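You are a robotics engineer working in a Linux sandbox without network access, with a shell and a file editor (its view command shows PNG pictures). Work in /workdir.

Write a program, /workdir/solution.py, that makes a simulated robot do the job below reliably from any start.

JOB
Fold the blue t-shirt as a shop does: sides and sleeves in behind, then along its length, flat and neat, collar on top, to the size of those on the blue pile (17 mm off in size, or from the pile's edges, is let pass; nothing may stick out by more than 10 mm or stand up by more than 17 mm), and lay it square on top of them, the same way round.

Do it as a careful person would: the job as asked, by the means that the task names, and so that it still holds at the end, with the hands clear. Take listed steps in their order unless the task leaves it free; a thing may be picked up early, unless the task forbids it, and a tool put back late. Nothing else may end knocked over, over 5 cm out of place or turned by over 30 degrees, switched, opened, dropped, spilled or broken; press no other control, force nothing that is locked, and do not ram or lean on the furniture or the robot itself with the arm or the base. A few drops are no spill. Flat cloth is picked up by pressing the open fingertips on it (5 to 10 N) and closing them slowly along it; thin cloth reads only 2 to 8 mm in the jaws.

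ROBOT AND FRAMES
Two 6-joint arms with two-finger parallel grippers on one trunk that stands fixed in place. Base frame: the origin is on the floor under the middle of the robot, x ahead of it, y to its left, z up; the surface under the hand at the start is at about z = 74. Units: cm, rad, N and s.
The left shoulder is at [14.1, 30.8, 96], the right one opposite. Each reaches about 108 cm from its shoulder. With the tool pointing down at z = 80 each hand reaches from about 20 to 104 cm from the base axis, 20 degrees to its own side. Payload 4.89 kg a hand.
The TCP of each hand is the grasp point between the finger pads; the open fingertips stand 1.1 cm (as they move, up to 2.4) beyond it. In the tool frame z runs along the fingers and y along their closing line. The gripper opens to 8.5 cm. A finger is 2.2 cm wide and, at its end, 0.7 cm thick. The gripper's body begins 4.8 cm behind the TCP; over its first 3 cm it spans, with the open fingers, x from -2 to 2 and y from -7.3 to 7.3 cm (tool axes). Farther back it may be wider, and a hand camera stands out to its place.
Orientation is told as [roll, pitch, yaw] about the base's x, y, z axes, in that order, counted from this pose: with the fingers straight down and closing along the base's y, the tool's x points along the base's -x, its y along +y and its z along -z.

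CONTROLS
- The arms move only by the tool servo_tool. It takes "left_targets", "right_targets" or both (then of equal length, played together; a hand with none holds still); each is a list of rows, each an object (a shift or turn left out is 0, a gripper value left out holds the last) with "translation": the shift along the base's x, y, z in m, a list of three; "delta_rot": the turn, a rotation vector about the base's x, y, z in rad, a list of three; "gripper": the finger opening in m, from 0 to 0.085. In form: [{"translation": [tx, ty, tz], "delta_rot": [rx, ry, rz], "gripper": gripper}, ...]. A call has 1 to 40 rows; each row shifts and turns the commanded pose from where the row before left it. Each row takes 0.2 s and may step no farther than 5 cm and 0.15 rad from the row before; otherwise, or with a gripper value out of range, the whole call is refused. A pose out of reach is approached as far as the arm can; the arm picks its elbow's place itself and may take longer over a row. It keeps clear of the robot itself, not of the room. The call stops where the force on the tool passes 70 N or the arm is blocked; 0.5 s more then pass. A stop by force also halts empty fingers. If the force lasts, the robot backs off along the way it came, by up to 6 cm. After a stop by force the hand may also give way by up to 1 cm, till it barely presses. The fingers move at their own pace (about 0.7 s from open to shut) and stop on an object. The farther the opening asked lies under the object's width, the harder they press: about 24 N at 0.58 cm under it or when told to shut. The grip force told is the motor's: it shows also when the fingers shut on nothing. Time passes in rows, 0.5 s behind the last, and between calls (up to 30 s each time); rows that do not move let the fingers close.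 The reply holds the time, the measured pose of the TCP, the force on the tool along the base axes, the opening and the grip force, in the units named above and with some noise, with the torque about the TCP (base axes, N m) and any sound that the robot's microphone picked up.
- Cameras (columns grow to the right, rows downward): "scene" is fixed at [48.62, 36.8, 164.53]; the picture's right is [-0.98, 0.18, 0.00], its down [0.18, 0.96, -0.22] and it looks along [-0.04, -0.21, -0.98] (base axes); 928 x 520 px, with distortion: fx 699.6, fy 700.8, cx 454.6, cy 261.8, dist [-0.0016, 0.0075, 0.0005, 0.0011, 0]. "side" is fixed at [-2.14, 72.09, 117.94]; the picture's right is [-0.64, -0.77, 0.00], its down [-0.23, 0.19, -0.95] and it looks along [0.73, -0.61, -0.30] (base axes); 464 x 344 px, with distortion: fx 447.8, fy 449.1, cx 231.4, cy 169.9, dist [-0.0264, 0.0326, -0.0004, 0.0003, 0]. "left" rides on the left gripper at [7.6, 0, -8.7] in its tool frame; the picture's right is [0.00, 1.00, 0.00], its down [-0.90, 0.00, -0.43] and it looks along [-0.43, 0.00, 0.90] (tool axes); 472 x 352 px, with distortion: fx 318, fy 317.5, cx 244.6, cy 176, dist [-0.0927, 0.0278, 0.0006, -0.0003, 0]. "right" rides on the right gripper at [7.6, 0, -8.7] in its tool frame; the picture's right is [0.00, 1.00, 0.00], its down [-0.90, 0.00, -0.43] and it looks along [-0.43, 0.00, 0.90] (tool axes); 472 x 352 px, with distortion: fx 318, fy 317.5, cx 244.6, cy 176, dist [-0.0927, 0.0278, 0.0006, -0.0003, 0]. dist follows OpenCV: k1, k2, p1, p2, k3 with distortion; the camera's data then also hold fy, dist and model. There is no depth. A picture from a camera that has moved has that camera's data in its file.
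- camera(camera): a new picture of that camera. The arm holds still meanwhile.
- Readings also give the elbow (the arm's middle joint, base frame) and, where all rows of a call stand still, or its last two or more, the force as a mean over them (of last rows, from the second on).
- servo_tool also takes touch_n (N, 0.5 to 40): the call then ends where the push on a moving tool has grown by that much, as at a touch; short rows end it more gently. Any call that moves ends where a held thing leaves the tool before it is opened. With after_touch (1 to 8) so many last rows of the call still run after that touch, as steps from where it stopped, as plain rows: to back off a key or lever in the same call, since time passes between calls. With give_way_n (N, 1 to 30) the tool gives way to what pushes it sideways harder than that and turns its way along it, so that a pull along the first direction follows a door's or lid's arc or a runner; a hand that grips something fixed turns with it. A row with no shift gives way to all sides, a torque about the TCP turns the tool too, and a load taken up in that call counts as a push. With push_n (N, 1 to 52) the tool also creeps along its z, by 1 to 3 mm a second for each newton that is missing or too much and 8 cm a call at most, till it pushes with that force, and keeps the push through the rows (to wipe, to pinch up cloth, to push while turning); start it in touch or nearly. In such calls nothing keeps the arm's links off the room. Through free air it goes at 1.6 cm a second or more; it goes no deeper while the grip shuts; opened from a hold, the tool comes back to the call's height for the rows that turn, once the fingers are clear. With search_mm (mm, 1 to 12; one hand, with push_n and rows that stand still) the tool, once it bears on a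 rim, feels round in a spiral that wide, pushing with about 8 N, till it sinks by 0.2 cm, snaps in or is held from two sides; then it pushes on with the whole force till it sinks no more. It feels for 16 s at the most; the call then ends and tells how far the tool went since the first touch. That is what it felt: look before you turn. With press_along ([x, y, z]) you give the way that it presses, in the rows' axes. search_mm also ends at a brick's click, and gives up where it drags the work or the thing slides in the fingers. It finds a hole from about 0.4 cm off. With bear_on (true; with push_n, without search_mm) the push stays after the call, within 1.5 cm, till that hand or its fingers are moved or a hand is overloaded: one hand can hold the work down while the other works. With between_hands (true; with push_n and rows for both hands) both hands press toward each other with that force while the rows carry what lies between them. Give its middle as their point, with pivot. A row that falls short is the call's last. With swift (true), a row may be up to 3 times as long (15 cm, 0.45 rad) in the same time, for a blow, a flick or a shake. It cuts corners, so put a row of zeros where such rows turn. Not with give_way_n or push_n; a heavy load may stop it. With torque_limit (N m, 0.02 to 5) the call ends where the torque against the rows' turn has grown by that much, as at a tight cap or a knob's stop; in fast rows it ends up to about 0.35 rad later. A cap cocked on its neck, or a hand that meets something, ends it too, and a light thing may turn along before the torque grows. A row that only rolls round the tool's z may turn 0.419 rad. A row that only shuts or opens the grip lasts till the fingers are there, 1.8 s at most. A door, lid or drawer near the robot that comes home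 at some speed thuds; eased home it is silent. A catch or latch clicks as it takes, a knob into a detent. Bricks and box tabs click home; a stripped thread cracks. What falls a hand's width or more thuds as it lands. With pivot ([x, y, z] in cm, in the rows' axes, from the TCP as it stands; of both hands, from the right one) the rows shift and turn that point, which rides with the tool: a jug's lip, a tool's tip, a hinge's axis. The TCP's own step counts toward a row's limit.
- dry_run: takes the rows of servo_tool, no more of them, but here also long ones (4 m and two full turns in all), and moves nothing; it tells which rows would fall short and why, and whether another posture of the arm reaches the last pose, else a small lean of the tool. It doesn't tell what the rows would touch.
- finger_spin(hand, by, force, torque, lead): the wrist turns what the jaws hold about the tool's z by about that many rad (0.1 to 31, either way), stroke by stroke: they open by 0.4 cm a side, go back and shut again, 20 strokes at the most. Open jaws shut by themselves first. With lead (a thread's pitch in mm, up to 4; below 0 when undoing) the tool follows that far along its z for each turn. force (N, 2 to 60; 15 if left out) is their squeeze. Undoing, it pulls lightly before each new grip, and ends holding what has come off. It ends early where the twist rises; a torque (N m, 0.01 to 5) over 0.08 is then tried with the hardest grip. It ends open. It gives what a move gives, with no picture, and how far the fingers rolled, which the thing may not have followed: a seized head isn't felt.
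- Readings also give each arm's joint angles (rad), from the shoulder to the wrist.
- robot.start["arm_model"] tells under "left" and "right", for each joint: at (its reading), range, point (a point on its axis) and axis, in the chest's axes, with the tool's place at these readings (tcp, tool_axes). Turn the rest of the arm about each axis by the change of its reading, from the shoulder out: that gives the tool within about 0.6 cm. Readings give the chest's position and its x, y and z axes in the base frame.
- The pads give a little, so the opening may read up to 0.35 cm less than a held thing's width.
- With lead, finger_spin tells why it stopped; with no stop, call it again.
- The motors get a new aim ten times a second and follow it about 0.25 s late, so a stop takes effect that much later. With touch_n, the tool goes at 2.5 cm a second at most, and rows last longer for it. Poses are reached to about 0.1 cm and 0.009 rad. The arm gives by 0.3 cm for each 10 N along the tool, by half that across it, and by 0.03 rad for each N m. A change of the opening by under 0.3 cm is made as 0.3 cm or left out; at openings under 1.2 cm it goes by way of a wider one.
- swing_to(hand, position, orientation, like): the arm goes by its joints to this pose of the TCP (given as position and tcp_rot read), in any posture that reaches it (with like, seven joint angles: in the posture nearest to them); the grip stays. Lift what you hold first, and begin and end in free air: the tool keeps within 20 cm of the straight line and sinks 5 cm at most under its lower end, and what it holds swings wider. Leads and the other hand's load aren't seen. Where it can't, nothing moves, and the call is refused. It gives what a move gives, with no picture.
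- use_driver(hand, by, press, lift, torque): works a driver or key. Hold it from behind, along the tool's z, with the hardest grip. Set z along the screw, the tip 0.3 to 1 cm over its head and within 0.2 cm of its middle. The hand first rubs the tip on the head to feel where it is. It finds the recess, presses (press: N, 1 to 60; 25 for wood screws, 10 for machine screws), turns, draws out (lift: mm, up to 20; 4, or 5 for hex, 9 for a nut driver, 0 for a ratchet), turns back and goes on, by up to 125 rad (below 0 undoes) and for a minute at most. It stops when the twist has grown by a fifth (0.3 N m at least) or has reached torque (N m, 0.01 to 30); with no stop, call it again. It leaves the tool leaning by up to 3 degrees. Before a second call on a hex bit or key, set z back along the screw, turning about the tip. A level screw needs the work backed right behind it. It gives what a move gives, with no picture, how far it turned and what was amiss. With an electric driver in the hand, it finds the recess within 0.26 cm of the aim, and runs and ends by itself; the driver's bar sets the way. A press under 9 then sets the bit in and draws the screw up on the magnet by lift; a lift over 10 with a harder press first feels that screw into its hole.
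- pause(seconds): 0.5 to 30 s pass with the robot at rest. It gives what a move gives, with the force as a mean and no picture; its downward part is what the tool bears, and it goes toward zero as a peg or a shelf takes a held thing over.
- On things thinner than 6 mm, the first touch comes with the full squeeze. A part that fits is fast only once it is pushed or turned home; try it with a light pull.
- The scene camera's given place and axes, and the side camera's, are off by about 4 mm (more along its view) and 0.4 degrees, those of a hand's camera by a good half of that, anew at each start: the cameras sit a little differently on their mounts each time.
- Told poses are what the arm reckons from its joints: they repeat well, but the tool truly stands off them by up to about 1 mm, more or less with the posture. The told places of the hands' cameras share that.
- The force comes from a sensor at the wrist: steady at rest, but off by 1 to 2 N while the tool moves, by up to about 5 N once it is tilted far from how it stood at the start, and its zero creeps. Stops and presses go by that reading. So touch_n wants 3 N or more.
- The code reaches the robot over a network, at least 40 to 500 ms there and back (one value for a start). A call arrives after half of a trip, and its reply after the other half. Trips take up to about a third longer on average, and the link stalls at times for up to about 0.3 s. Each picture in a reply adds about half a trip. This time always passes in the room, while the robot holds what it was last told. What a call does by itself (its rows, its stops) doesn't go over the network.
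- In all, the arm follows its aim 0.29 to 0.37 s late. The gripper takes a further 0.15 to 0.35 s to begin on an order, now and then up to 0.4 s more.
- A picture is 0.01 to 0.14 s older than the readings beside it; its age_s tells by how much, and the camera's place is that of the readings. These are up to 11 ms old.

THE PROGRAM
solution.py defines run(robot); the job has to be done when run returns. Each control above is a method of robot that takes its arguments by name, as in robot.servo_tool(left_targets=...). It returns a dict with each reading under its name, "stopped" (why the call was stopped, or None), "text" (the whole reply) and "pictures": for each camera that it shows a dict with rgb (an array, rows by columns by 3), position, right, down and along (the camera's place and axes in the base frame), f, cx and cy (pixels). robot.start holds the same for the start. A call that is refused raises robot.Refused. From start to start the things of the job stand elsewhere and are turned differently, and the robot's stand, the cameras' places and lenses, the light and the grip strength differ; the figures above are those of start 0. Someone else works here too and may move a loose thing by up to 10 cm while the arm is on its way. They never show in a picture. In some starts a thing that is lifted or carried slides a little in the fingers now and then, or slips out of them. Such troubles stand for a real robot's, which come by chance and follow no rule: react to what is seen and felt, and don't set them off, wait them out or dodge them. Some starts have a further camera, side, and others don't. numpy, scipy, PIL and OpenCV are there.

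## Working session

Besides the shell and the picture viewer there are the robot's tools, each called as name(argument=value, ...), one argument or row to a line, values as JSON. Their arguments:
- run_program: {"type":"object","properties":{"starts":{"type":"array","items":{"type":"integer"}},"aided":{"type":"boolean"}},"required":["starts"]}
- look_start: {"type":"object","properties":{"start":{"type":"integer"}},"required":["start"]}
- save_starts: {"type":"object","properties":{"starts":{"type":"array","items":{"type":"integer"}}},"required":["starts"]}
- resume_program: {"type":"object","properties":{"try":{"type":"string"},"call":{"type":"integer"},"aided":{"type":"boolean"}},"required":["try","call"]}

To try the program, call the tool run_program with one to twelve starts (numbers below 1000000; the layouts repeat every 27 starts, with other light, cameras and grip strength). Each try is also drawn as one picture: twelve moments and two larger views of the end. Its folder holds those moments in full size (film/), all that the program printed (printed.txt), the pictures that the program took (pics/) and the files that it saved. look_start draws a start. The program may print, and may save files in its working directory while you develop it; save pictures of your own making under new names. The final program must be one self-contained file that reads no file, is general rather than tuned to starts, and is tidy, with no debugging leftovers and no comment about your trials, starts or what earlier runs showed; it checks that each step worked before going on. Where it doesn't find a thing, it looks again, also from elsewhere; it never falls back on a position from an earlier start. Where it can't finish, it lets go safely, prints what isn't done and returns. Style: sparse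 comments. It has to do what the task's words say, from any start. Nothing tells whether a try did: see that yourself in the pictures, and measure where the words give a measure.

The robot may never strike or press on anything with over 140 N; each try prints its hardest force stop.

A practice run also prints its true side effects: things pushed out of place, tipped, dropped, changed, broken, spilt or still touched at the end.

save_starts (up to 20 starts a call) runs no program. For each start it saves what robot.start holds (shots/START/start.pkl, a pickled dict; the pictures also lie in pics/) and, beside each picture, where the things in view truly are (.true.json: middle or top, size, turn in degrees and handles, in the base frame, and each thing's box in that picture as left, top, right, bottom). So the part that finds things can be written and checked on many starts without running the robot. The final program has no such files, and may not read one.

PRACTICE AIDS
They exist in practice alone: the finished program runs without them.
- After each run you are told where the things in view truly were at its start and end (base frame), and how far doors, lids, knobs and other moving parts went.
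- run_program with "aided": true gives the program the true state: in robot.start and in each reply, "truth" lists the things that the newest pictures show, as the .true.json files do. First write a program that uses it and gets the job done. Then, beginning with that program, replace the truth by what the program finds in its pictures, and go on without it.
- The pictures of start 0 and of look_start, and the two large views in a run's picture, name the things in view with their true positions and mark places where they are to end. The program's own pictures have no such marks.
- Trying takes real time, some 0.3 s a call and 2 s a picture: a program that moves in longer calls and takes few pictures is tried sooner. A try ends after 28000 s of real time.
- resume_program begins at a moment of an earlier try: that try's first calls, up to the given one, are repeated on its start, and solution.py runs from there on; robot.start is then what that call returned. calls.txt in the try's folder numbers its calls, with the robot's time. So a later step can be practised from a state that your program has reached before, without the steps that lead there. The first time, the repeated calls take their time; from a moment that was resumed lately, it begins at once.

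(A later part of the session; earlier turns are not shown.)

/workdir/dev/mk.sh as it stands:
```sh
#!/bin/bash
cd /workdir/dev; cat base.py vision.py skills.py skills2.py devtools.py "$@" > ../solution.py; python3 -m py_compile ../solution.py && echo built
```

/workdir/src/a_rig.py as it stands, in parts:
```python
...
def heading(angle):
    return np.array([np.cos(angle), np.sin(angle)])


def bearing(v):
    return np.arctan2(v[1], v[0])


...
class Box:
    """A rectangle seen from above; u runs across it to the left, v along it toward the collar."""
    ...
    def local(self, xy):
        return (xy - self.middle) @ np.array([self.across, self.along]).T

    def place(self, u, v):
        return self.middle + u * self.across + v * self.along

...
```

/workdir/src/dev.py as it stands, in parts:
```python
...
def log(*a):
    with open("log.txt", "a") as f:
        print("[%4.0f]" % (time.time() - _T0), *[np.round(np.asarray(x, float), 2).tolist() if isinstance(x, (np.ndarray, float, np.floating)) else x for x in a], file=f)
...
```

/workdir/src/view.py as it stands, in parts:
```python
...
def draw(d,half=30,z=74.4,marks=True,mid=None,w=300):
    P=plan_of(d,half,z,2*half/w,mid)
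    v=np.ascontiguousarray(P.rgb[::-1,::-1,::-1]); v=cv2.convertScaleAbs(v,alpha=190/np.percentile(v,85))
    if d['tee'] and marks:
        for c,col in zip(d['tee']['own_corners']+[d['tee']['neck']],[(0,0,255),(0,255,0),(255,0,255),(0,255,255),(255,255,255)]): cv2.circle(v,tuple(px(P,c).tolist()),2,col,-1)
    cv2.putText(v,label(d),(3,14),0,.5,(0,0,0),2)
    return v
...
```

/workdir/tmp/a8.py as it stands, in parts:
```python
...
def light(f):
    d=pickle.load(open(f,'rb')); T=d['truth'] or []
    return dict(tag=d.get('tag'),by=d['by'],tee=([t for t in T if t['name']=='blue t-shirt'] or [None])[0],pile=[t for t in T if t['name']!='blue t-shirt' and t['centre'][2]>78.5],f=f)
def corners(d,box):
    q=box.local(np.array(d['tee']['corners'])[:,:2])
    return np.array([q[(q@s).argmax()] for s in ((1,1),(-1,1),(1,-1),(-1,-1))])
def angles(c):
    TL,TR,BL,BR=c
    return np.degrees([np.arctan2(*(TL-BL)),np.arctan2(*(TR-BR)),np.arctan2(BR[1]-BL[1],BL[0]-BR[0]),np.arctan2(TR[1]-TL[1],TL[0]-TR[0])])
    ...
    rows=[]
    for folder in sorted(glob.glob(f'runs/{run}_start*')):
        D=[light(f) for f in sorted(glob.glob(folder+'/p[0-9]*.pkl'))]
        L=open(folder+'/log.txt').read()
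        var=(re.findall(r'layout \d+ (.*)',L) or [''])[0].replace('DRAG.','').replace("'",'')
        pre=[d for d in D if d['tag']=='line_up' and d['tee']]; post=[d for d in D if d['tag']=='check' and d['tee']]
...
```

View /workdir/tmp/s1.png

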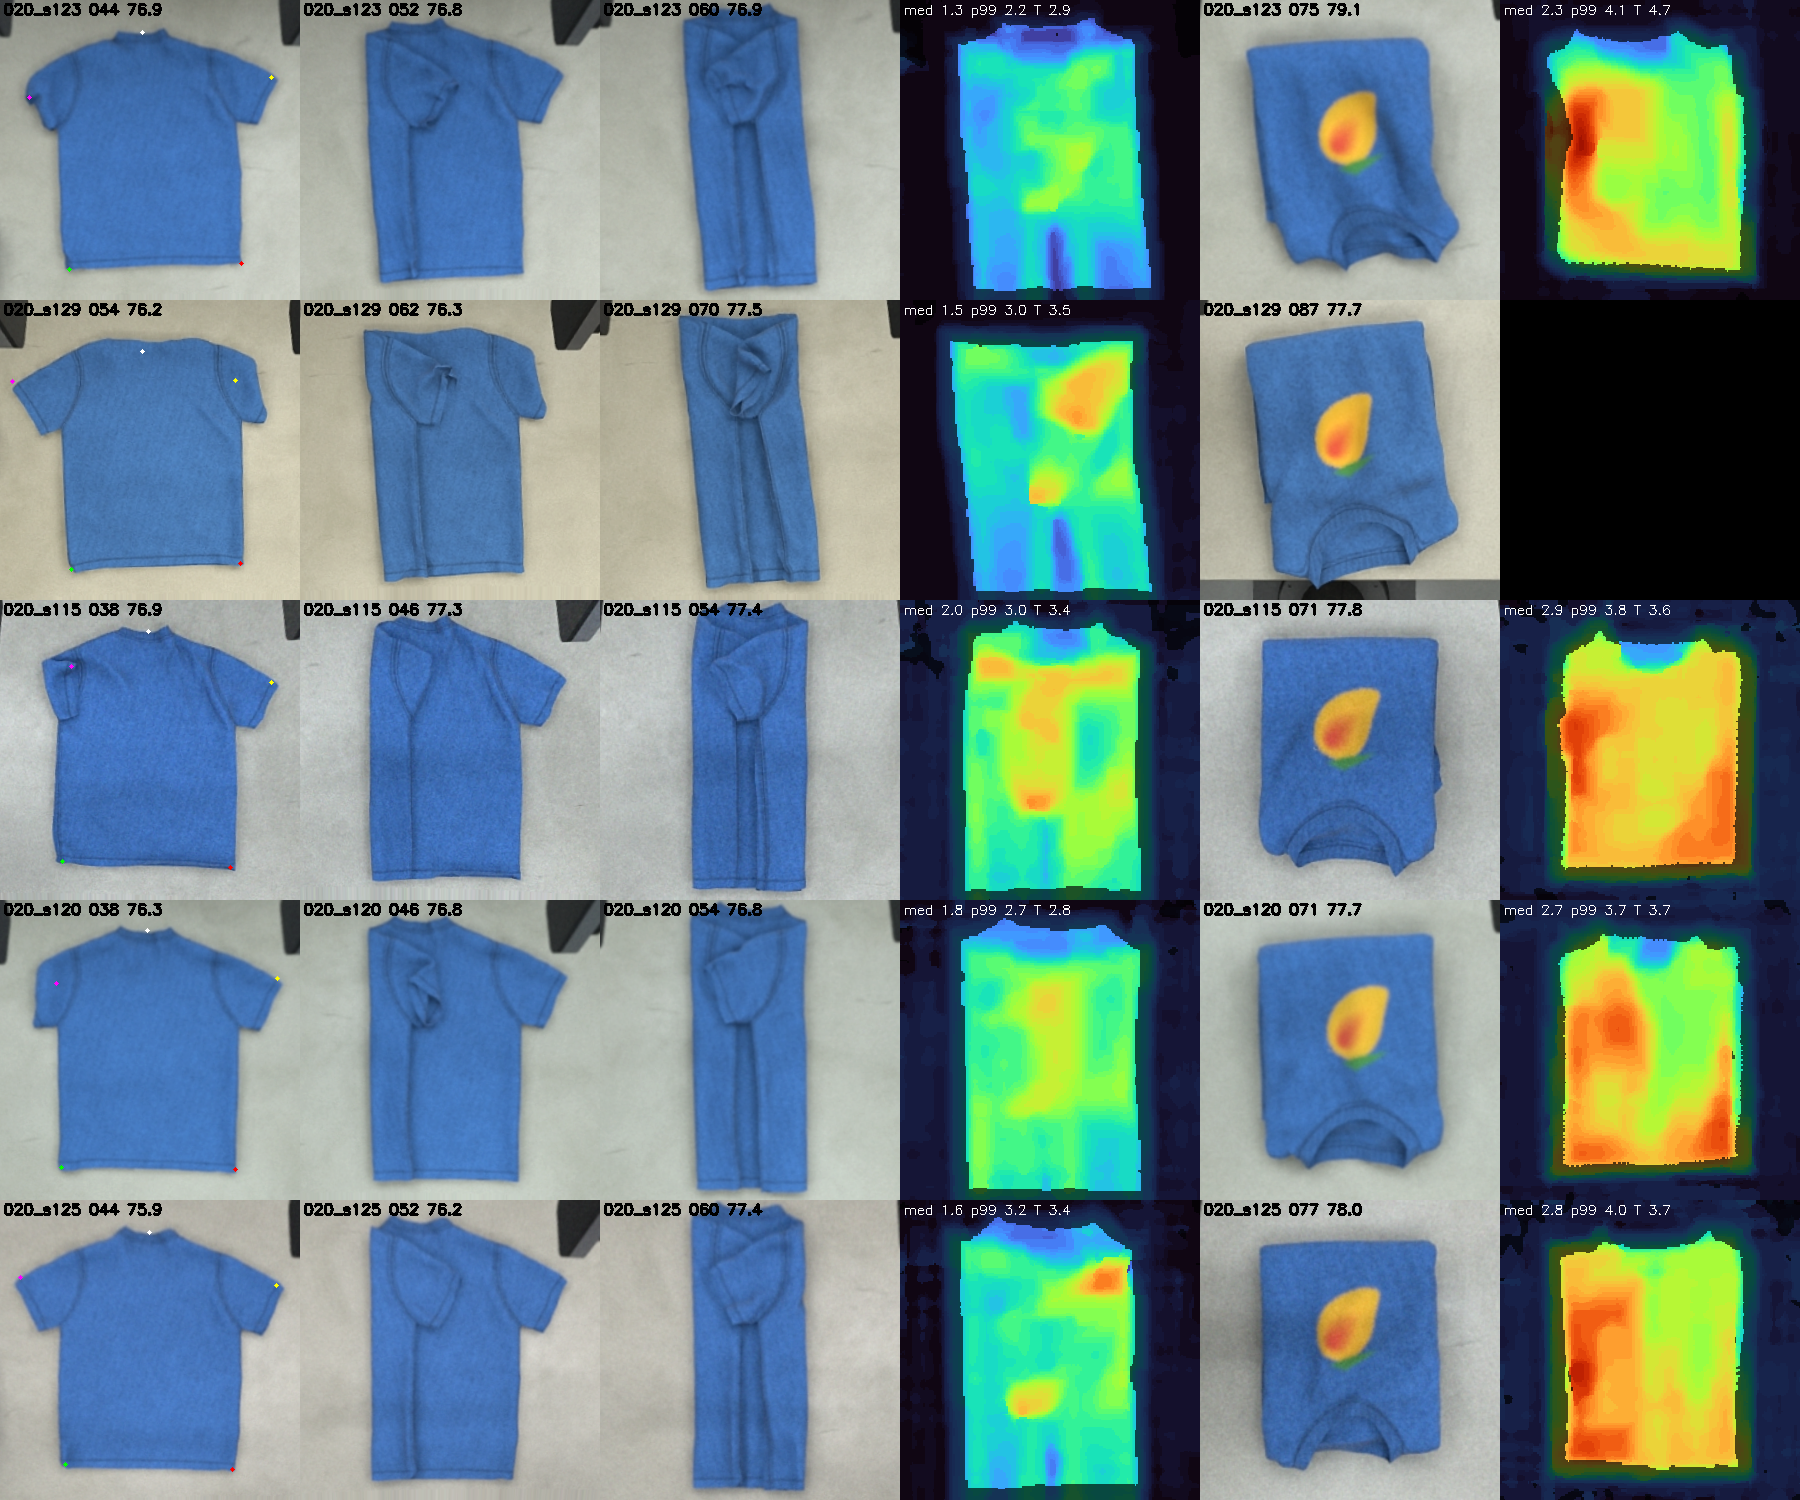

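View /workdir/tmp/s2.png

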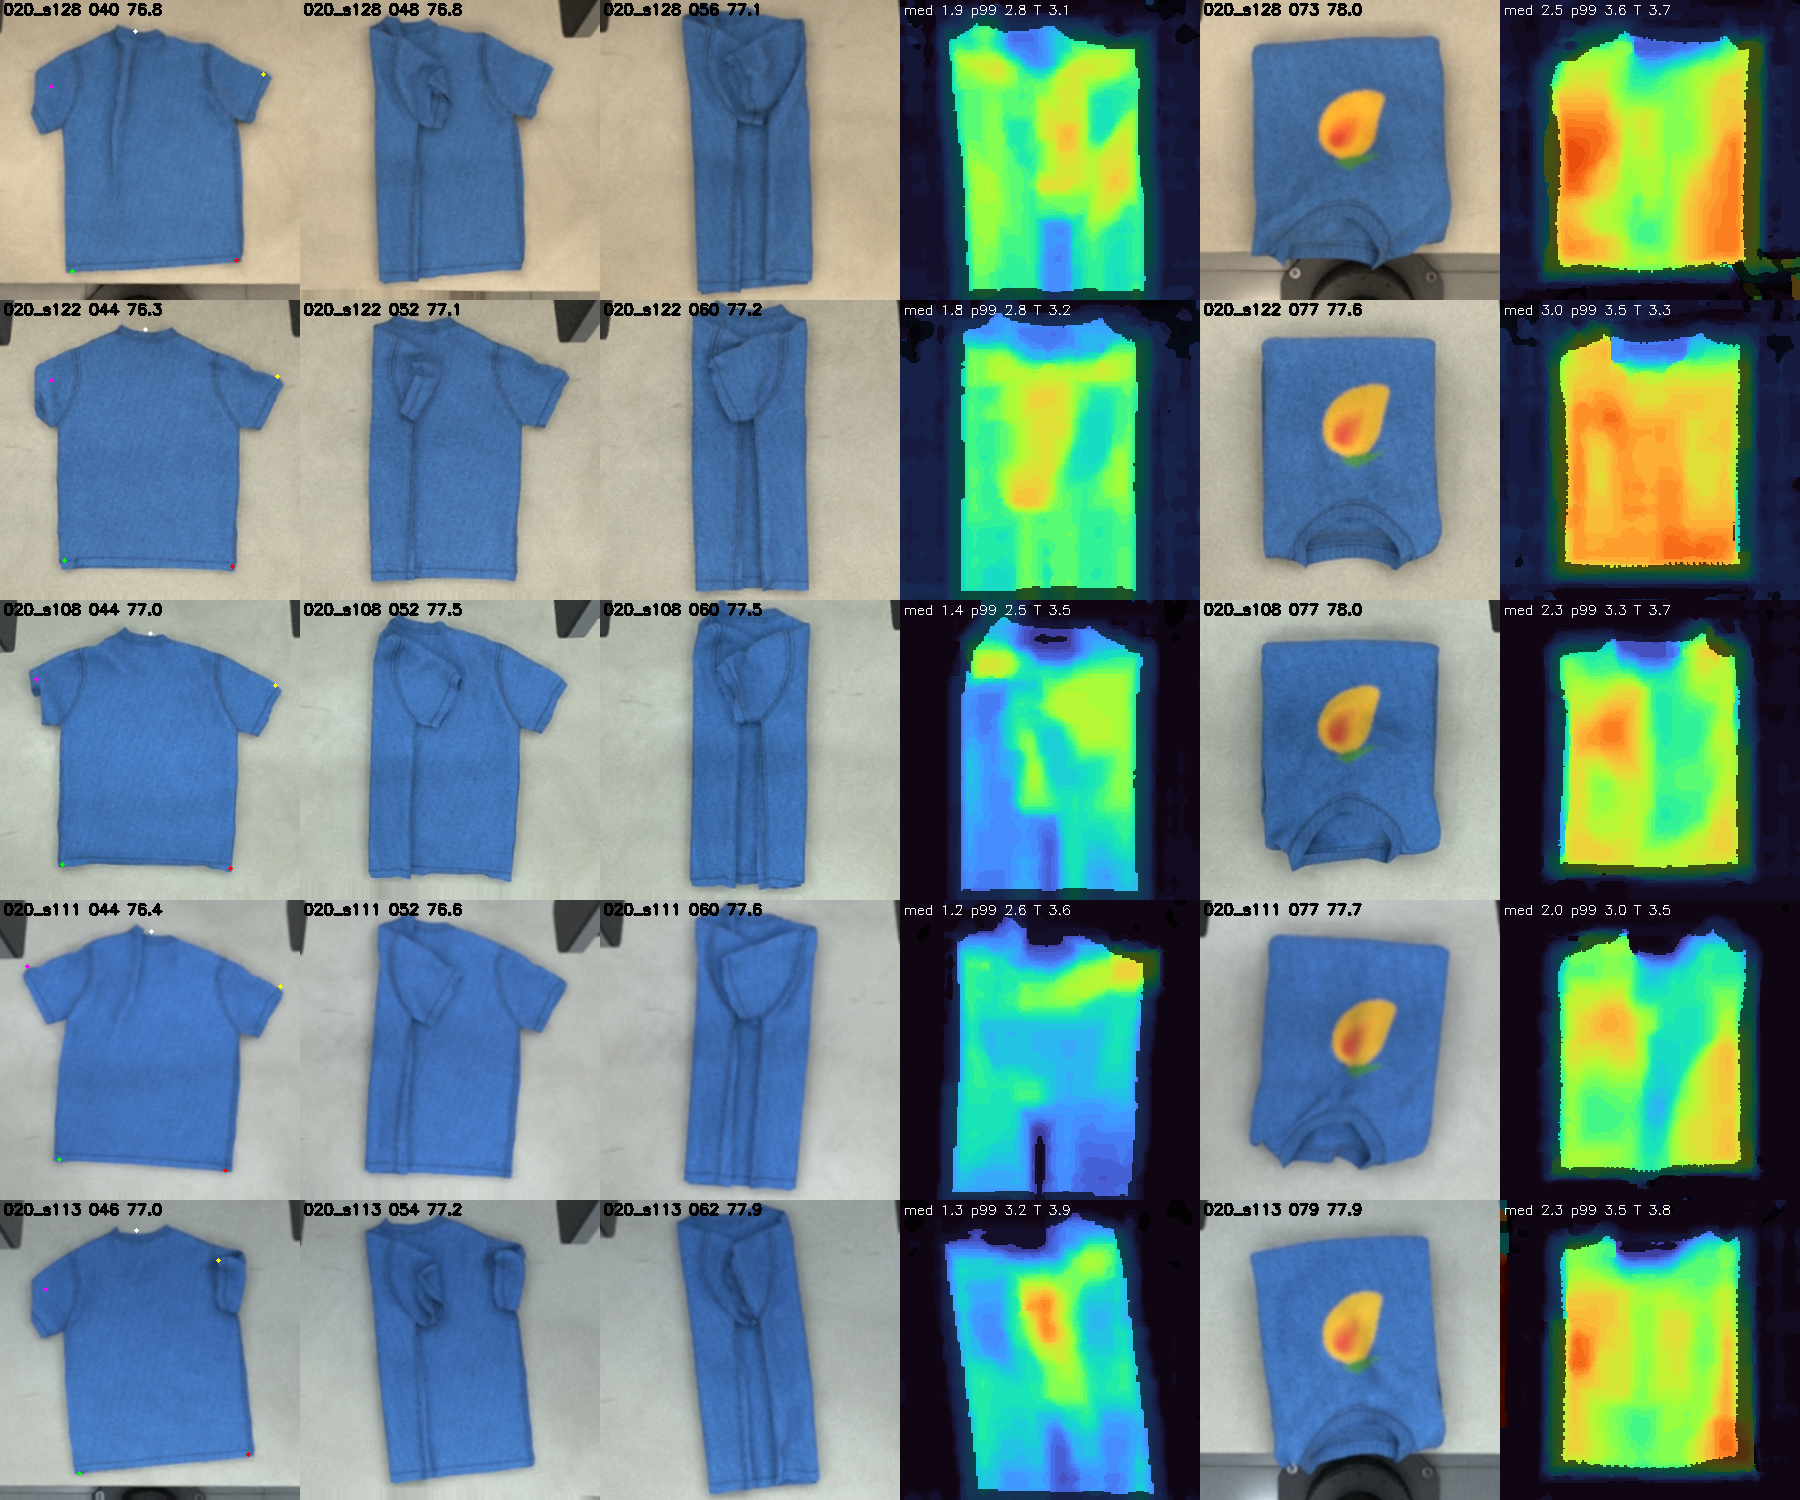

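```bash
cd /workdir; cat > tmp/a10.py <<'EOF'
import sys; sys.path.insert(0,'/workdir/tmp')
from a8 import *
def rel(d):
    t=d['tee']; c=np.array(t['corners'])[:,:2]; n=np.array(t['neck'][:2]); m=c.mean(0)
    box=Box(m,n-m); q=corners(d,box); box=Box(box.place(*(q[2]+q[3])/2),heading(bearing(box.along)+np.radians(angles(q)[2])))
    q=corners(d,box); hem=box.local(np.array(t['own_corners'])[:2,:2]).mean(0)
    return np.array([box.local(n)[0],(q[0,0]+q[1,0])/2,hem[0],box.local(n)[1],hem[1]])
for run in sys.argv[1:]:
    A=[]
    for folder in sorted(glob.glob(f'runs/{run}_start*')):
        D=[light(f) for f in sorted(glob.glob(folder+'/p[0-9]*.pkl'))]
        L=open(folder+'/log.txt').read(); var=(re.findall(r'layout \d+ (.*)',L) or [''])[0].replace('DRAG.','').replace("'",'')
        fo=[d for d in D if 'folded' in d['by'] and d['tee']]
        pre=[d for d in D if d['tag']=='line_up' and d['tee']]; post=[d for d in D if d['tag']=='check' and d['tee']]; fin=[d for d in D if d['tag']=='smooth' and d['tee']]
        if not pre or not post or not fin: continue
        r=[rel(x) for x in (fo[0],pre[-1],post[0],fin[-1])]; A.append(r)
        print(folder[5:].replace('start',''),*r,'T %.1f'%(fo[0]['tee']['top_z']-74),var)
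    print('mean',*np.mean(A,0))
EOF
echo "neck u, shoulders' middle u, hem middle u, neck v, hem v (from the crease): after fold | lined up | after drag | final"; python3 tmp/a10.py 019 020; grep -A8 "strip \[" runs/020_start123/log.txt | cut -c1-220
```

```text
neck u, shoulders' middle u, hem middle u, neck v, hem v (from the crease): after fold | lined up | after drag | final
019_110 [-0.2 -0.6  0.1 20.9 18.1] [ 0.6 -0.1  0.5 21.2 18.2] [ 2.5  0.7  1.0 20.5 17.8] [ 2.4  0.5  0.7 20.9 18.1] T 3.8 {}
019_31 [-0.6 -0.1 -0.8 20.5 17.0] [-0.8  0.2 -0.4 20.5 17.0] [ 1.0  1.2 -0.1 20.7 17.2] [ 1.2  1.3 -0.1 21.1 17.4] T 4.1 {offset: 0.8, slant: 0.08, lean: 0.2}
019_33 [ 0.8  0.8 -0.0 21.2 18.0] [ 1.1  1.1  0.2 21.6 18.0] [ 2.3  1.6  0.4 20.7 17.8] [ 2.6  0.8  0.6 21.0 17.9] T 3.8 {offset: -0.4, turn: 0.04}
019_35 [-0.8 -0.0  0.2 22.2 17.9] [-1.0  0.3  0.1 22.0 17.8] [ 0.7  1.2  0.2 21.1 17.7] [ 0.4  0.8 -0.1 21.8 18.0] T 3.2 {offset: -0.4, turn: 0.04}
019_36 [ 2.3  0.0  0.9 21.0 17.7] [ 3.2  0.7  1.7 21.4 17.4] [ 3.3  0.9  1.9 21.1 17.7] [ 3.2  0.9  1.7 21.3 17.9] T 4.2 {offset: 0.8, slant: 0.08, lean: 0.2}
019_38 [ 1.7 -0.5 -1.3 21.6 18.0] [ 1.9 -0.2 -1.2 21.5 17.9] [ 2.4  0.3 -1.4 21.1 18.3] [ 2.1  0.0 -1.7 21.7 18.5] T 3.8 {}
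019_40 [-0.8 -0.7 -0.4 21.6 18.0] [-0.6 -0.5 -0.2 21.8 18.0] [ 1.3  0.8  0.4 21.2 18.0] [ 0.9  0.6  0.1 21.6 18.4] T 3.6 {}
019_49 [ 1.2  0.6  0.6 19.6 16.9] [ 1.2  0.7  0.8 22.3 16.7] [ 0.1  1.6  1.0 20.1 16.7] [ 0.0  1.4  0.6 20.3 16.9] T 3.1 {offset: 0.8, slant: 0.08, lean: 0.2}
019_50 [-0.6 -0.7 -1.9 21.7 16.9] [-0.7 -0.9 -1.9 21.6 16.9] [ 0.9  0.2 -2.4 20.6 16.5] [ 2.5  1.5 -1.1 21.7 17.7] T 3.7 {offset: -0.4, turn: 0.04}
019_52 [ 2.0  0.3 -0.2 22.7 16.3] [ 2.4  0.8  0.2 22.9 16.5] [ 3.2  1.8  0.4 21.1 16.7] [ 3.4  1.9  0.8 21.8 17.0] T 3.8 {}
019_53 [ 0.2  0.1  0.2 21.1 18.5] [ 0.3  0.3  0.2 21.2 18.6] [ 1.9  1.8  1.0 20.4 18.3] [ 2.0  1.7  0.8 20.8 18.4] T 3.9 {offset: 0.8, slant: 0.08, lean: 0.2}
mean [ 0.5 -0.1 -0.2 21.3 17.6] [ 0.7  0.2 -0.0 21.6 17.5] [ 1.8  1.1  0.2 20.8 17.5] [ 1.9  1.0  0.2 21.3 17.8]
020_108 [ 0.2  0.6  0.8 21.7 18.2] [-0.1  0.3  0.5 21.9 18.2] [ 2.0  2.3  1.3 21.1 18.0] [ 1.5  1.7  0.8 21.7 18.5] T 4.0 {lean: 0.15, turn: 0.085, ORDER: Y}
020_109 [-1.0  0.6 -0.2 21.2 18.2] [-0.9  0.9  0.2 21.0 18.0] [-0.1  1.5  0.3 20.8 17.8] [-1.1  0.8 -0.4 21.0 18.1] T 4.6 {lean: 0.15, turn: 0.085, ORDER: X, TEST: off}
020_111 [-1.1 -0.9 -1.3 22.2 16.9] [-1.8 -1.1 -1.4 22.0 16.3] [-1.0 -0.4 -1.2 21.6 16.4] [-1.2 -0.8 -1.2 22.0 16.8] T 3.7 {lean: 0.15, turn: 0.085, ORDER: Y}
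020_113 [-1.0 -0.2 -1.3 21.0 17.5] [-1.3 -0.7 -1.7 21.0 17.4] [-0.8 -0.2 -1.3 20.2 17.3] [-0.3  0.1 -0.9 21.2 18.2] T 3.9 {lean: 0.15, turn: 0.085, ORDER: X, TEST: off}
020_115 [ 0.2  0.2  0.2 21.8 18.0] [-0.1 -0.1 -0.0 21.8 18.0] [ 2.5  2.1  1.5 20.5 17.3] [ 2.2  1.7  1.2 21.2 17.8] T 3.8 {lean: 0.15, turn: 0.085, ORDER: X}
020_120 [ 0.7  0.3 -0.9 21.8 17.7] [ 0.5  0.0 -1.2 21.8 17.7] [ 2.1  1.4 -0.9 20.6 17.9] [ 1.8  1.0 -1.3 21.5 18.2] T 3.7 {ORDER: X}
020_122 [-0.2  0.2 -0.5 21.7 18.1] [-0.4 -0.1 -0.9 21.8 18.3] [ 1.3  1.3 -0.6 20.9 18.2] [ 1.2  1.0 -0.4 21.4 18.6] T 3.6 {ORDER: Y}
020_123 [ 3.4  1.1  0.4 21.7 16.7] [ 3.0  2.3  0.2 22.1 16.8] [ 5.3  5.4  2.7 17.9 15.2] [ 4.9  4.9  2.3 18.4 15.5] T 5.1 {lean: 0.15, turn: 0.085, ORDER: X}
020_125 [ 0.1  0.5  0.8 20.4 17.4] [ 1.0  1.1  1.3 21.4 17.6] [ 1.8  2.2  1.5 19.2 17.2] [ 1.5  1.7  1.4 19.4 17.7] T 4.0 {ORDER: X}
020_128 [-2.6 -0.6 -0.7 21.4 17.8] [-1.9  0.0 -0.3 21.6 17.8] [-0.1  1.3  0.2 20.8 17.9] [-0.6  0.3 -0.2 21.2 18.2] T 4.0 {ORDER: Y}
mean [-0.1  0.2 -0.3 21.5 17.6] [-0.2  0.3 -0.3 21.6 17.6] [ 1.3  1.7  0.4 20.4 17.3] [ 1.0  1.3  0.1 20.9 17.8]
[1135] strip [65.46, -15.42] 5.48 17.31 42.95
[1142] #68 t=145.6 n=19  ('l', [83.19, -5.79, 82.82], 5.25, [0.6, 0.2, 0.1]) ('r', [83.65, -18.88, 82.83], 5.21, [-1.1, 0.5, 0.0])
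[1144] #69 pic left ([66.4, -15.4, 74.7], 76.9)
[1144] changed 0.04 2377
[1152] #70 t=147.3 n=4  ('l', [83.23, -5.83, 76.79], 5.25, [0.3, 0.1, 0.3]) ('r', [83.61, -19.06, 76.79], 5.21, [-0.7, 0.1, 1.1])
[1191] #71 t=150.0 n=7  ('l', [81.12, -6.51, 76.72], 0.36, [0.2, 0.0, 3.8]) ('r', [81.82, -20.17, 76.82], 0.63, [-0.9, 0.7, 4.9])
[1256] #72 t=154.2 n=17  ('l', [42.6, -9.71, 78.32], 0.36, [0.6, 0.0, 1.6]) ('r', [44.49, -24.16, 78.15], 0.53, [-2.0, 1.2, -0.5])
[1307] #73 t=158.3 n=14  ('l', [37.2, -10.42, 82.54], 3.04, [0.5, 0.6, -0.6]) ('r', [39.41, -24.86, 82.38], 3.0, [-0.8, 0.1, -0.4])
[1314] #74 t=162.8 n=19  ('l', [41.94, 41.91, 111.95], 8.53, [0.5, 0.0, 0.4]) ('r', [56.39, -16.74, 105.4], 8.53, [-0.3, 0.2, 1.5])
```

```bash
cd /workdir; ls; ls src src/tmp 2>/dev/null; wc -l src/*.py; cat src/mk.sh
```

```text
__pycache__
dev
pics
runs
shots
solution.py
src
start0
tmp
src:
a_rig.py
b_sight.py
c_job.py
dev.py
mk.sh
mock.py
stereo.py
v1.py
view.py
  324 src/a_rig.py
  164 src/b_sight.py
  648 src/c_job.py
   82 src/dev.py
  103 src/mock.py
   34 src/stereo.py
   51 src/v1.py
   75 src/view.py
 1481 total
#!/bin/bash
# mk.sh [extra.py ...] : dev build;  mk.sh final : clean build
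cd /workdir/src
if [ "$1" = final ]; then cat a_rig.py b_sight.py c_job.py | grep -v '#D$' > ../solution.py; else cat a_rig.py b_sight.py c_job.py dev.py "$@" > ../solution.py; fi
python3 -m py_compile ../solution.py && echo built
```

```bash
cd /workdir/src; cat a_rig.py
```

```text
"""Spreads a crumpled t-shirt, folds it as a shop does and lays it on the pile. Lengths are in cm."""
import itertools

import cv2
import numpy as np
from scipy import ndimage as ndi
from scipy.spatial.transform import Rotation as Rot

HANDS = ("left", "right")
SIDE = {"left": 1, "right": -1}
OTHER = {"left": "right", "right": "left"}
TABLE = 74.0
FREE_DEPTH = 68.0
OPEN = 8.5
UP = np.array([0.0, 0.0, 1.0])
AHEAD = np.array([1.0, 0.0])
DOWN = np.diag([-1.0, 1.0, -1.0])
CAMERA_AT = np.array([7.6, 0.0, -8.7])
CAMERA_AXES = np.array([[0, -0.902, -0.431], [1, 0, 0], [0, -0.431, 0.902]])


class Trouble(Exception):
    pass


def norm(v):
    return np.linalg.norm(v, axis=-1)


def unit(v):
    v = np.asarray(v, float)
    return v / (norm(v) + 1e-12)


def perp(v):
    return np.array([-v[1], v[0]])


def heading(angle):
    return np.array([np.cos(angle), np.sin(angle)])


def bearing(v):
    return np.arctan2(v[1], v[0])


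def wrap(angle):
    return (angle + np.pi) % (2 * np.pi) - np.pi


def at(xy, z):
    return np.array([xy[0], xy[1], z], float)


def cross(a, b):
    return np.array([a[1] * b[2] - a[2] * b[1], a[2] * b[0] - a[0] * b[2], a[0] * b[1] - a[1] * b[0]])


def spin(axis, angle):
    return cv2.Rodrigues(unit(axis) * angle)[0]


def turn_between(R, S):
    return Rot.from_matrix(S @ R.T).as_rotvec()


def pointing(along, yaw=0.0):
    """The tool turned by yaw about the vertical, then leant the shortest way to point along."""
    along = unit(along)
    return spin(cross(-UP, along), np.arccos(np.clip(-along[2], -1, 1))) @ spin(UP, yaw) @ DOWN


def yaw_of(R):
    return bearing((DOWN @ pointing(R[:, 2]).T @ R)[:, 1]) - np.pi / 2


def tip_length(opening):
    return np.sqrt(5.75 ** 2 - (opening / 2 - 0.55) ** 2) - 3.3


def tip_pose(tip, R, opening=0.0):
    """The pose that sets the point between the fingertips on tip."""
    return tip - tip_length(opening) * R[:, 2], R


def footing(xy, R, opening=0.0):
    """The pose in which the fingertips stand on the table on either side of xy."""
    return tip_pose(at(xy, TABLE + 1.1 * abs(R[2, 0]) + (opening / 2 + 0.7) * abs(R[2, 1])), R, opening)


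def nudge(by, **more):
    """A row that shifts the tool; it is never quite still, since a row that only works the fingers takes long."""
    return {"translation": (by / 100 + 1e-5 * UP).tolist(), **more}


class Box:
    """A rectangle seen from above; u runs across it to the left, v along it toward the collar."""

    def __init__(self, middle, along, width=0.0, length=0.0, top=TABLE):
        self.middle, self.along, self.across = np.asarray(middle, float), unit(along), perp(unit(along))
        self.width, self.length, self.top = width, length, top

    def local(self, xy):
        return (xy - self.middle) @ np.array([self.across, self.along]).T

    def place(self, u, v):
        return self.middle + u * self.across + v * self.along

    def corners(self, margin=0.0):
        return np.array([self.place(u * (self.width / 2 + margin), v * (self.length / 2 + margin))
                         for u, v in ((1, 1), (1, -1), (-1, -1), (-1, 1))])

    def distance(self, points):
        outside = np.column_stack([abs(self.local(points[:, :2])), points[:, 2]])
        return norm(np.maximum(outside - [self.width / 2, self.length / 2, self.top], 0))


class Arm:
    """Closed-form model of one arm with its elbow up, for reach and clearance."""

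    BALLS = ((7.0, 8), (5.0, 8), (5.5, 3), (5.0, 3), (4.8, 5), (2.4, 3), (2.8, 2), (1.6, 2))
    RADII = np.concatenate([np.full(n, radius) for radius, n in BALLS])
    ROD = np.concatenate([np.full(n, i) for i, (_, n) in enumerate(BALLS)])
    SHARE = np.concatenate([np.linspace(0, 1, n) for _, n in BALLS])[:, None]
    HAND = np.array([[0, -3.8, -5.8], [0, 3.8, -5.8], [5, 0, -11], [8.3, 0, -10.3], [0, -1.5, 0], [0, 1.5, 0]])

    def __init__(self, hand, start):
        model = start["arm_model"][hand]
        point = np.array(model["point"]) + start["chest position"]
        across = unit(model["axis"][1])
        self.base = point[0]
        self.upper, self.fore = norm(cross(point[3] - point[1], across)), norm(cross(point[4] - point[3], across))
        self.offset = (point[5] - point[0]) @ across
        self.link = abs((point[6] - point[5]) @ unit(model["axis"][5]))
        self.tool = abs((np.array(model["tcp"]) + start["chest position"] - point[5]) @ unit(model["axis"][6]))

    def swing(self, p, R):
        d = (p - self.tool * R[:, 2] - self.base)[:2]
        return bearing(d) - np.arcsin(self.offset / max(norm(d), 28))

    def yaw(self, p, R):
        """The tool's yaw, counted so that it doesn't pass the last joint's stop."""
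        swing = self.swing(p, R)
        return swing + wrap(yaw_of(R) - swing)

    def balls(self, p, R):
        """Balls (x, y, z, radius) that fill the arm at this pose, or None if it is out of reach."""
        wrist = p - self.tool * R[:, 2]
        out = at(heading(self.swing(p, R)), 0)
        across = cross(UP, out)
        link = cross(R[:, 2], across)
        if norm((wrist - self.base)[:2]) < 28 or norm(link) < 0.4 or R[:, 0] @ unit(link) > 0.98:
            return None
        bend, inner = wrist - self.link * unit(link), self.offset * across
        fore = bend - inner
        run, rise = (fore - self.base) @ out, (fore - self.base)[2]
        span = np.hypot(run, rise)
        if not 20 < span < self.upper + self.fore - 1.0:
            return None
        lift = np.arctan2(rise, run) + np.arccos(
            (self.upper ** 2 + span ** 2 - self.fore ** 2) / (2 * self.upper * span))
        elbow = self.base + self.upper * (out * np.cos(lift) + UP * np.sin(lift))
        rods = np.vstack([self.base + inner, elbow + inner, elbow, fore, fore, bend, bend, wrist + 2 * unit(link),
                          wrist - 2 * R[:, 2], p - 9 * R[:, 2], p + self.HAND @ R.T]).reshape(-1, 2, 3)[self.ROD]
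        return np.column_stack([rods[:, 0] + self.SHARE * (rods[:, 1] - rods[:, 0]), self.RADII])


def gap(a, b):
    return (norm(a[:, None, :3] - b[None, :, :3]) - a[:, None, 3] - b[None, :, 3]).min()


class Rig:
    """Moves the two arms along ways, which are lists of poses (position, rotation)."""

    def __init__(self, robot):
        self.robot = robot
        self.last = robot.start
        self.arm = {hand: Arm(hand, robot.start) for hand in HANDS}
        self.wall = np.inf
        self.pile = None

    def pose(self, hand):
        R = Rot.from_euler("xyz", self.last[hand + "_tcp_rot"]).as_matrix() @ DOWN
        return np.array(self.last[hand + "_position"], float), R

    def push(self, hand):
        return self.last[hand + "_contact_force"][2]

    def opening(self, hand):
        return self.last[hand + "_opening"]

    def holds(self, hand, least=0.015):
        return least < self.opening(hand) < 2.5

    def picture(self, hand):
        return self.robot.camera(camera=hand)["pictures"][hand]

    def servo(self, rows, **options):
        try:
            self.last = self.robot.servo_tool(**{hand + "_targets": r for hand, r in rows.items()}, **options)
        except self.robot.Refused as refusal:
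            raise Trouble(f"a move was refused: {refusal}") from refusal

    def balls(self, hand, pose):
        """The arm's balls at a pose that it reaches without touching table, wall or pile, else None."""
        b = self.arm[hand].balls(*pose)
        if b is None or (b[:, 0] + b[:, 3]).max() > self.wall or (b[8:-2, 2] - b[8:-2, 3]).min() < TABLE + 0.5:
            return None
        return b if self.pile is None or (self.pile.distance(b) - b[:, 3]).min() > 0.5 else None

    def reaching(self, hand, p, R):
        """The pose at p, leant from R just as far as the arm needs to get there."""
        axis = cross(at(p - self.arm[hand].base, 0), UP)
        for lean in sorted(np.arange(-20, 28) * 0.04, key=abs):
            pose = p, spin(axis, lean) @ R
            if self.balls(hand, pose) is not None:
                return pose
        return p, R

    def steps(self, ways, speed):
        """Cuts the ways into steps of one row each, the hands in time with each other."""
        steps = {hand: [self.pose(hand)] for hand in ways}
        for i in range(max(map(len, ways.values()))):
            legs = {hand: (steps[hand][-1], way[min(i, len(way) - 1)]) for hand, way in ways.items()}
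            yaws = {hand: [self.arm[hand].yaw(*pose) for pose in leg] for hand, leg in legs.items()}
            n = np.ceil(max(max(norm(q - p) / speed, np.hypot(np.ptp(yaws[hand]), norm(S[:, 2] - R[:, 2])) / 0.135, 0.1)
                            for hand, ((p, R), (q, S)) in legs.items()))
            for share in np.arange(1, n + 1) / n:
                aims = {hand: self.reaching(hand, p + share * (q - p), pointing(
                    R[:, 2] + share * (S[:, 2] - R[:, 2]), np.interp(share, (0, 1), yaws[hand])))
                    for hand, ((p, R), (q, S)) in legs.items()}
                turns = {hand: turn_between(steps[hand][-1][1], S) for hand, (_, S) in aims.items()}
                parts = int(max(map(norm, turns.values())) / 0.148) + 1
                for hand, turn in turns.items():
                    p, R = steps[hand][-1]
                    steps[hand] += [(p + k * (aims[hand][0] - p), spin(turn, k * norm(turn)) @ R)
                                    for k in np.arange(1, parts + 1) / parts]
        return steps

    def follow(self, steps, grip=None, **options):
        """Plays the steps and tells whether the hands got to their ends."""
        rows = {hand: [{"translation": ((q - p) / 100).tolist(), "delta_rot": turn_between(R, S).tolist()}
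                       for (p, R), (q, S) in zip(way, way[1:])] for hand, way in steps.items()}
        if grip is not None:
            for hand in rows:
                rows[hand][0]["gripper"] = grip / 100
        for i in range(0, max(map(len, rows.values())), 40):
            self.servo({hand: r[i:i + 40] for hand, r in rows.items()}, **options)
            ends = {hand: way[min(i + 40, len(way) - 1)][0] for hand, way in steps.items()}
            if self.last["stopped"] or any(norm((self.pose(hand)[0] - p) * [1, 1, 0.5]) > 1.5 for hand, p in ends.items()):
                return False
        return True

    def move(self, ways, speed=4.8, **options):
        return self.follow(self.steps(ways, speed), **options)

    def clearance(self, steps):
        least = np.inf
        for poses in zip(*steps.values()):
            balls = [self.balls(hand, pose) for hand, pose in zip(steps, poses)]
            least = min(least, -1.0 if any(b is None for b in balls) else gap(*balls))
        return least

    def home(self, hand, y=0.0):
        """A pose well to the hand's own side of y."""
        return np.array([42.0, SIDE[hand] * np.clip(SIDE[hand] * y + 48, 42, 100), TABLE + 38]), DOWN

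    def park(self, hand, way):
        """Where the other hand waits while this one goes that way."""
        other = OTHER[hand]
        return self.home(other, SIDE[other] * max(SIDE[other] * p[1] for p, _ in way))

    def spares_other(self, hand, way):
        idle = self.arm[OTHER[hand]].balls(*self.park(hand, way))
        return all(gap(idle, self.arm[hand].balls(*pose)) > 1 for pose in way)

    def travel(self, goals, grip=None):
        """Takes empty hands to these poses, over all that is on the table and past each other."""
        def over(poses):
            return {hand: (at(p, max(p[2], TABLE + 14.5)), R) for hand, (p, R) in poses.items()}

        def differ(a, b):
            return any(norm(a[hand][0] - b[hand][0]) > 0.3 or norm(a[hand][1] - b[hand][1]).max() > 0.03 for hand in a)

        for _ in range(3):
            now = {hand: self.pose(hand) for hand in HANDS}
            first, last = over(now), over({**now, **goals})
            homes = {hand: self.home(hand) for hand in HANDS}
            detours = [[], [{**first, "left": last["left"]}], [{**first, "right": last["right"]}], [homes]]
            best = -np.inf, None
            for detour in detours:
                stops = [now, first, *detour, last, {**last, **goals}]
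                stops = [b for a, b in zip(stops, stops[1:]) if differ(a, b)] or stops[-1:]
                steps = self.steps({hand: [stop[hand] for stop in stops] for hand in HANDS}, 4.8)
                best = max(best, (self.clearance(steps), steps), key=lambda option: option[0])
                if best[0] > 1:
                    break
            if self.follow(best[1], grip=grip):
                return
        raise Trouble("the arms can't get to their place")

    def choose(self, jobs):
        """Shares one or two jobs, each a list of (cost, way), between the hands: the cheapest ways that are free."""
        def free(hand, job):
            found = []
            for cost, way in sorted(job, key=lambda option: option[0]):
                balls = list(itertools.takewhile(lambda b: b is not None, (self.balls(hand, pose) for pose in way)))
                if len(balls) == len(way) and (len(jobs) > 1 or self.spares_other(hand, way)):
                    found.append((cost - 0.004 * SIDE[hand] * way[0][0][1], way, balls))
                if len(found) == (1 if len(jobs) == 1 else 20):
                    break
            return found

        options = [(sum(o[0] for o in combo), order, combo) for order in itertools.permutations(HANDS, len(jobs))
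                   for combo in itertools.product(*map(free, order, jobs))]
        best = np.inf, None
        for cost, order, combo in sorted(options, key=lambda option: option[0]):
            if cost >= best[0]:
                break
            room = min(map(gap, combo[0][2], combo[1][2])) if len(combo) == 2 else np.inf
            cost += 0.3 * max(4.5 - room, 0)
            if room > 1 and cost < best[0]:
                best = cost, {hand: o[1] for hand, o in zip(order, combo)}
        return best[1]
```

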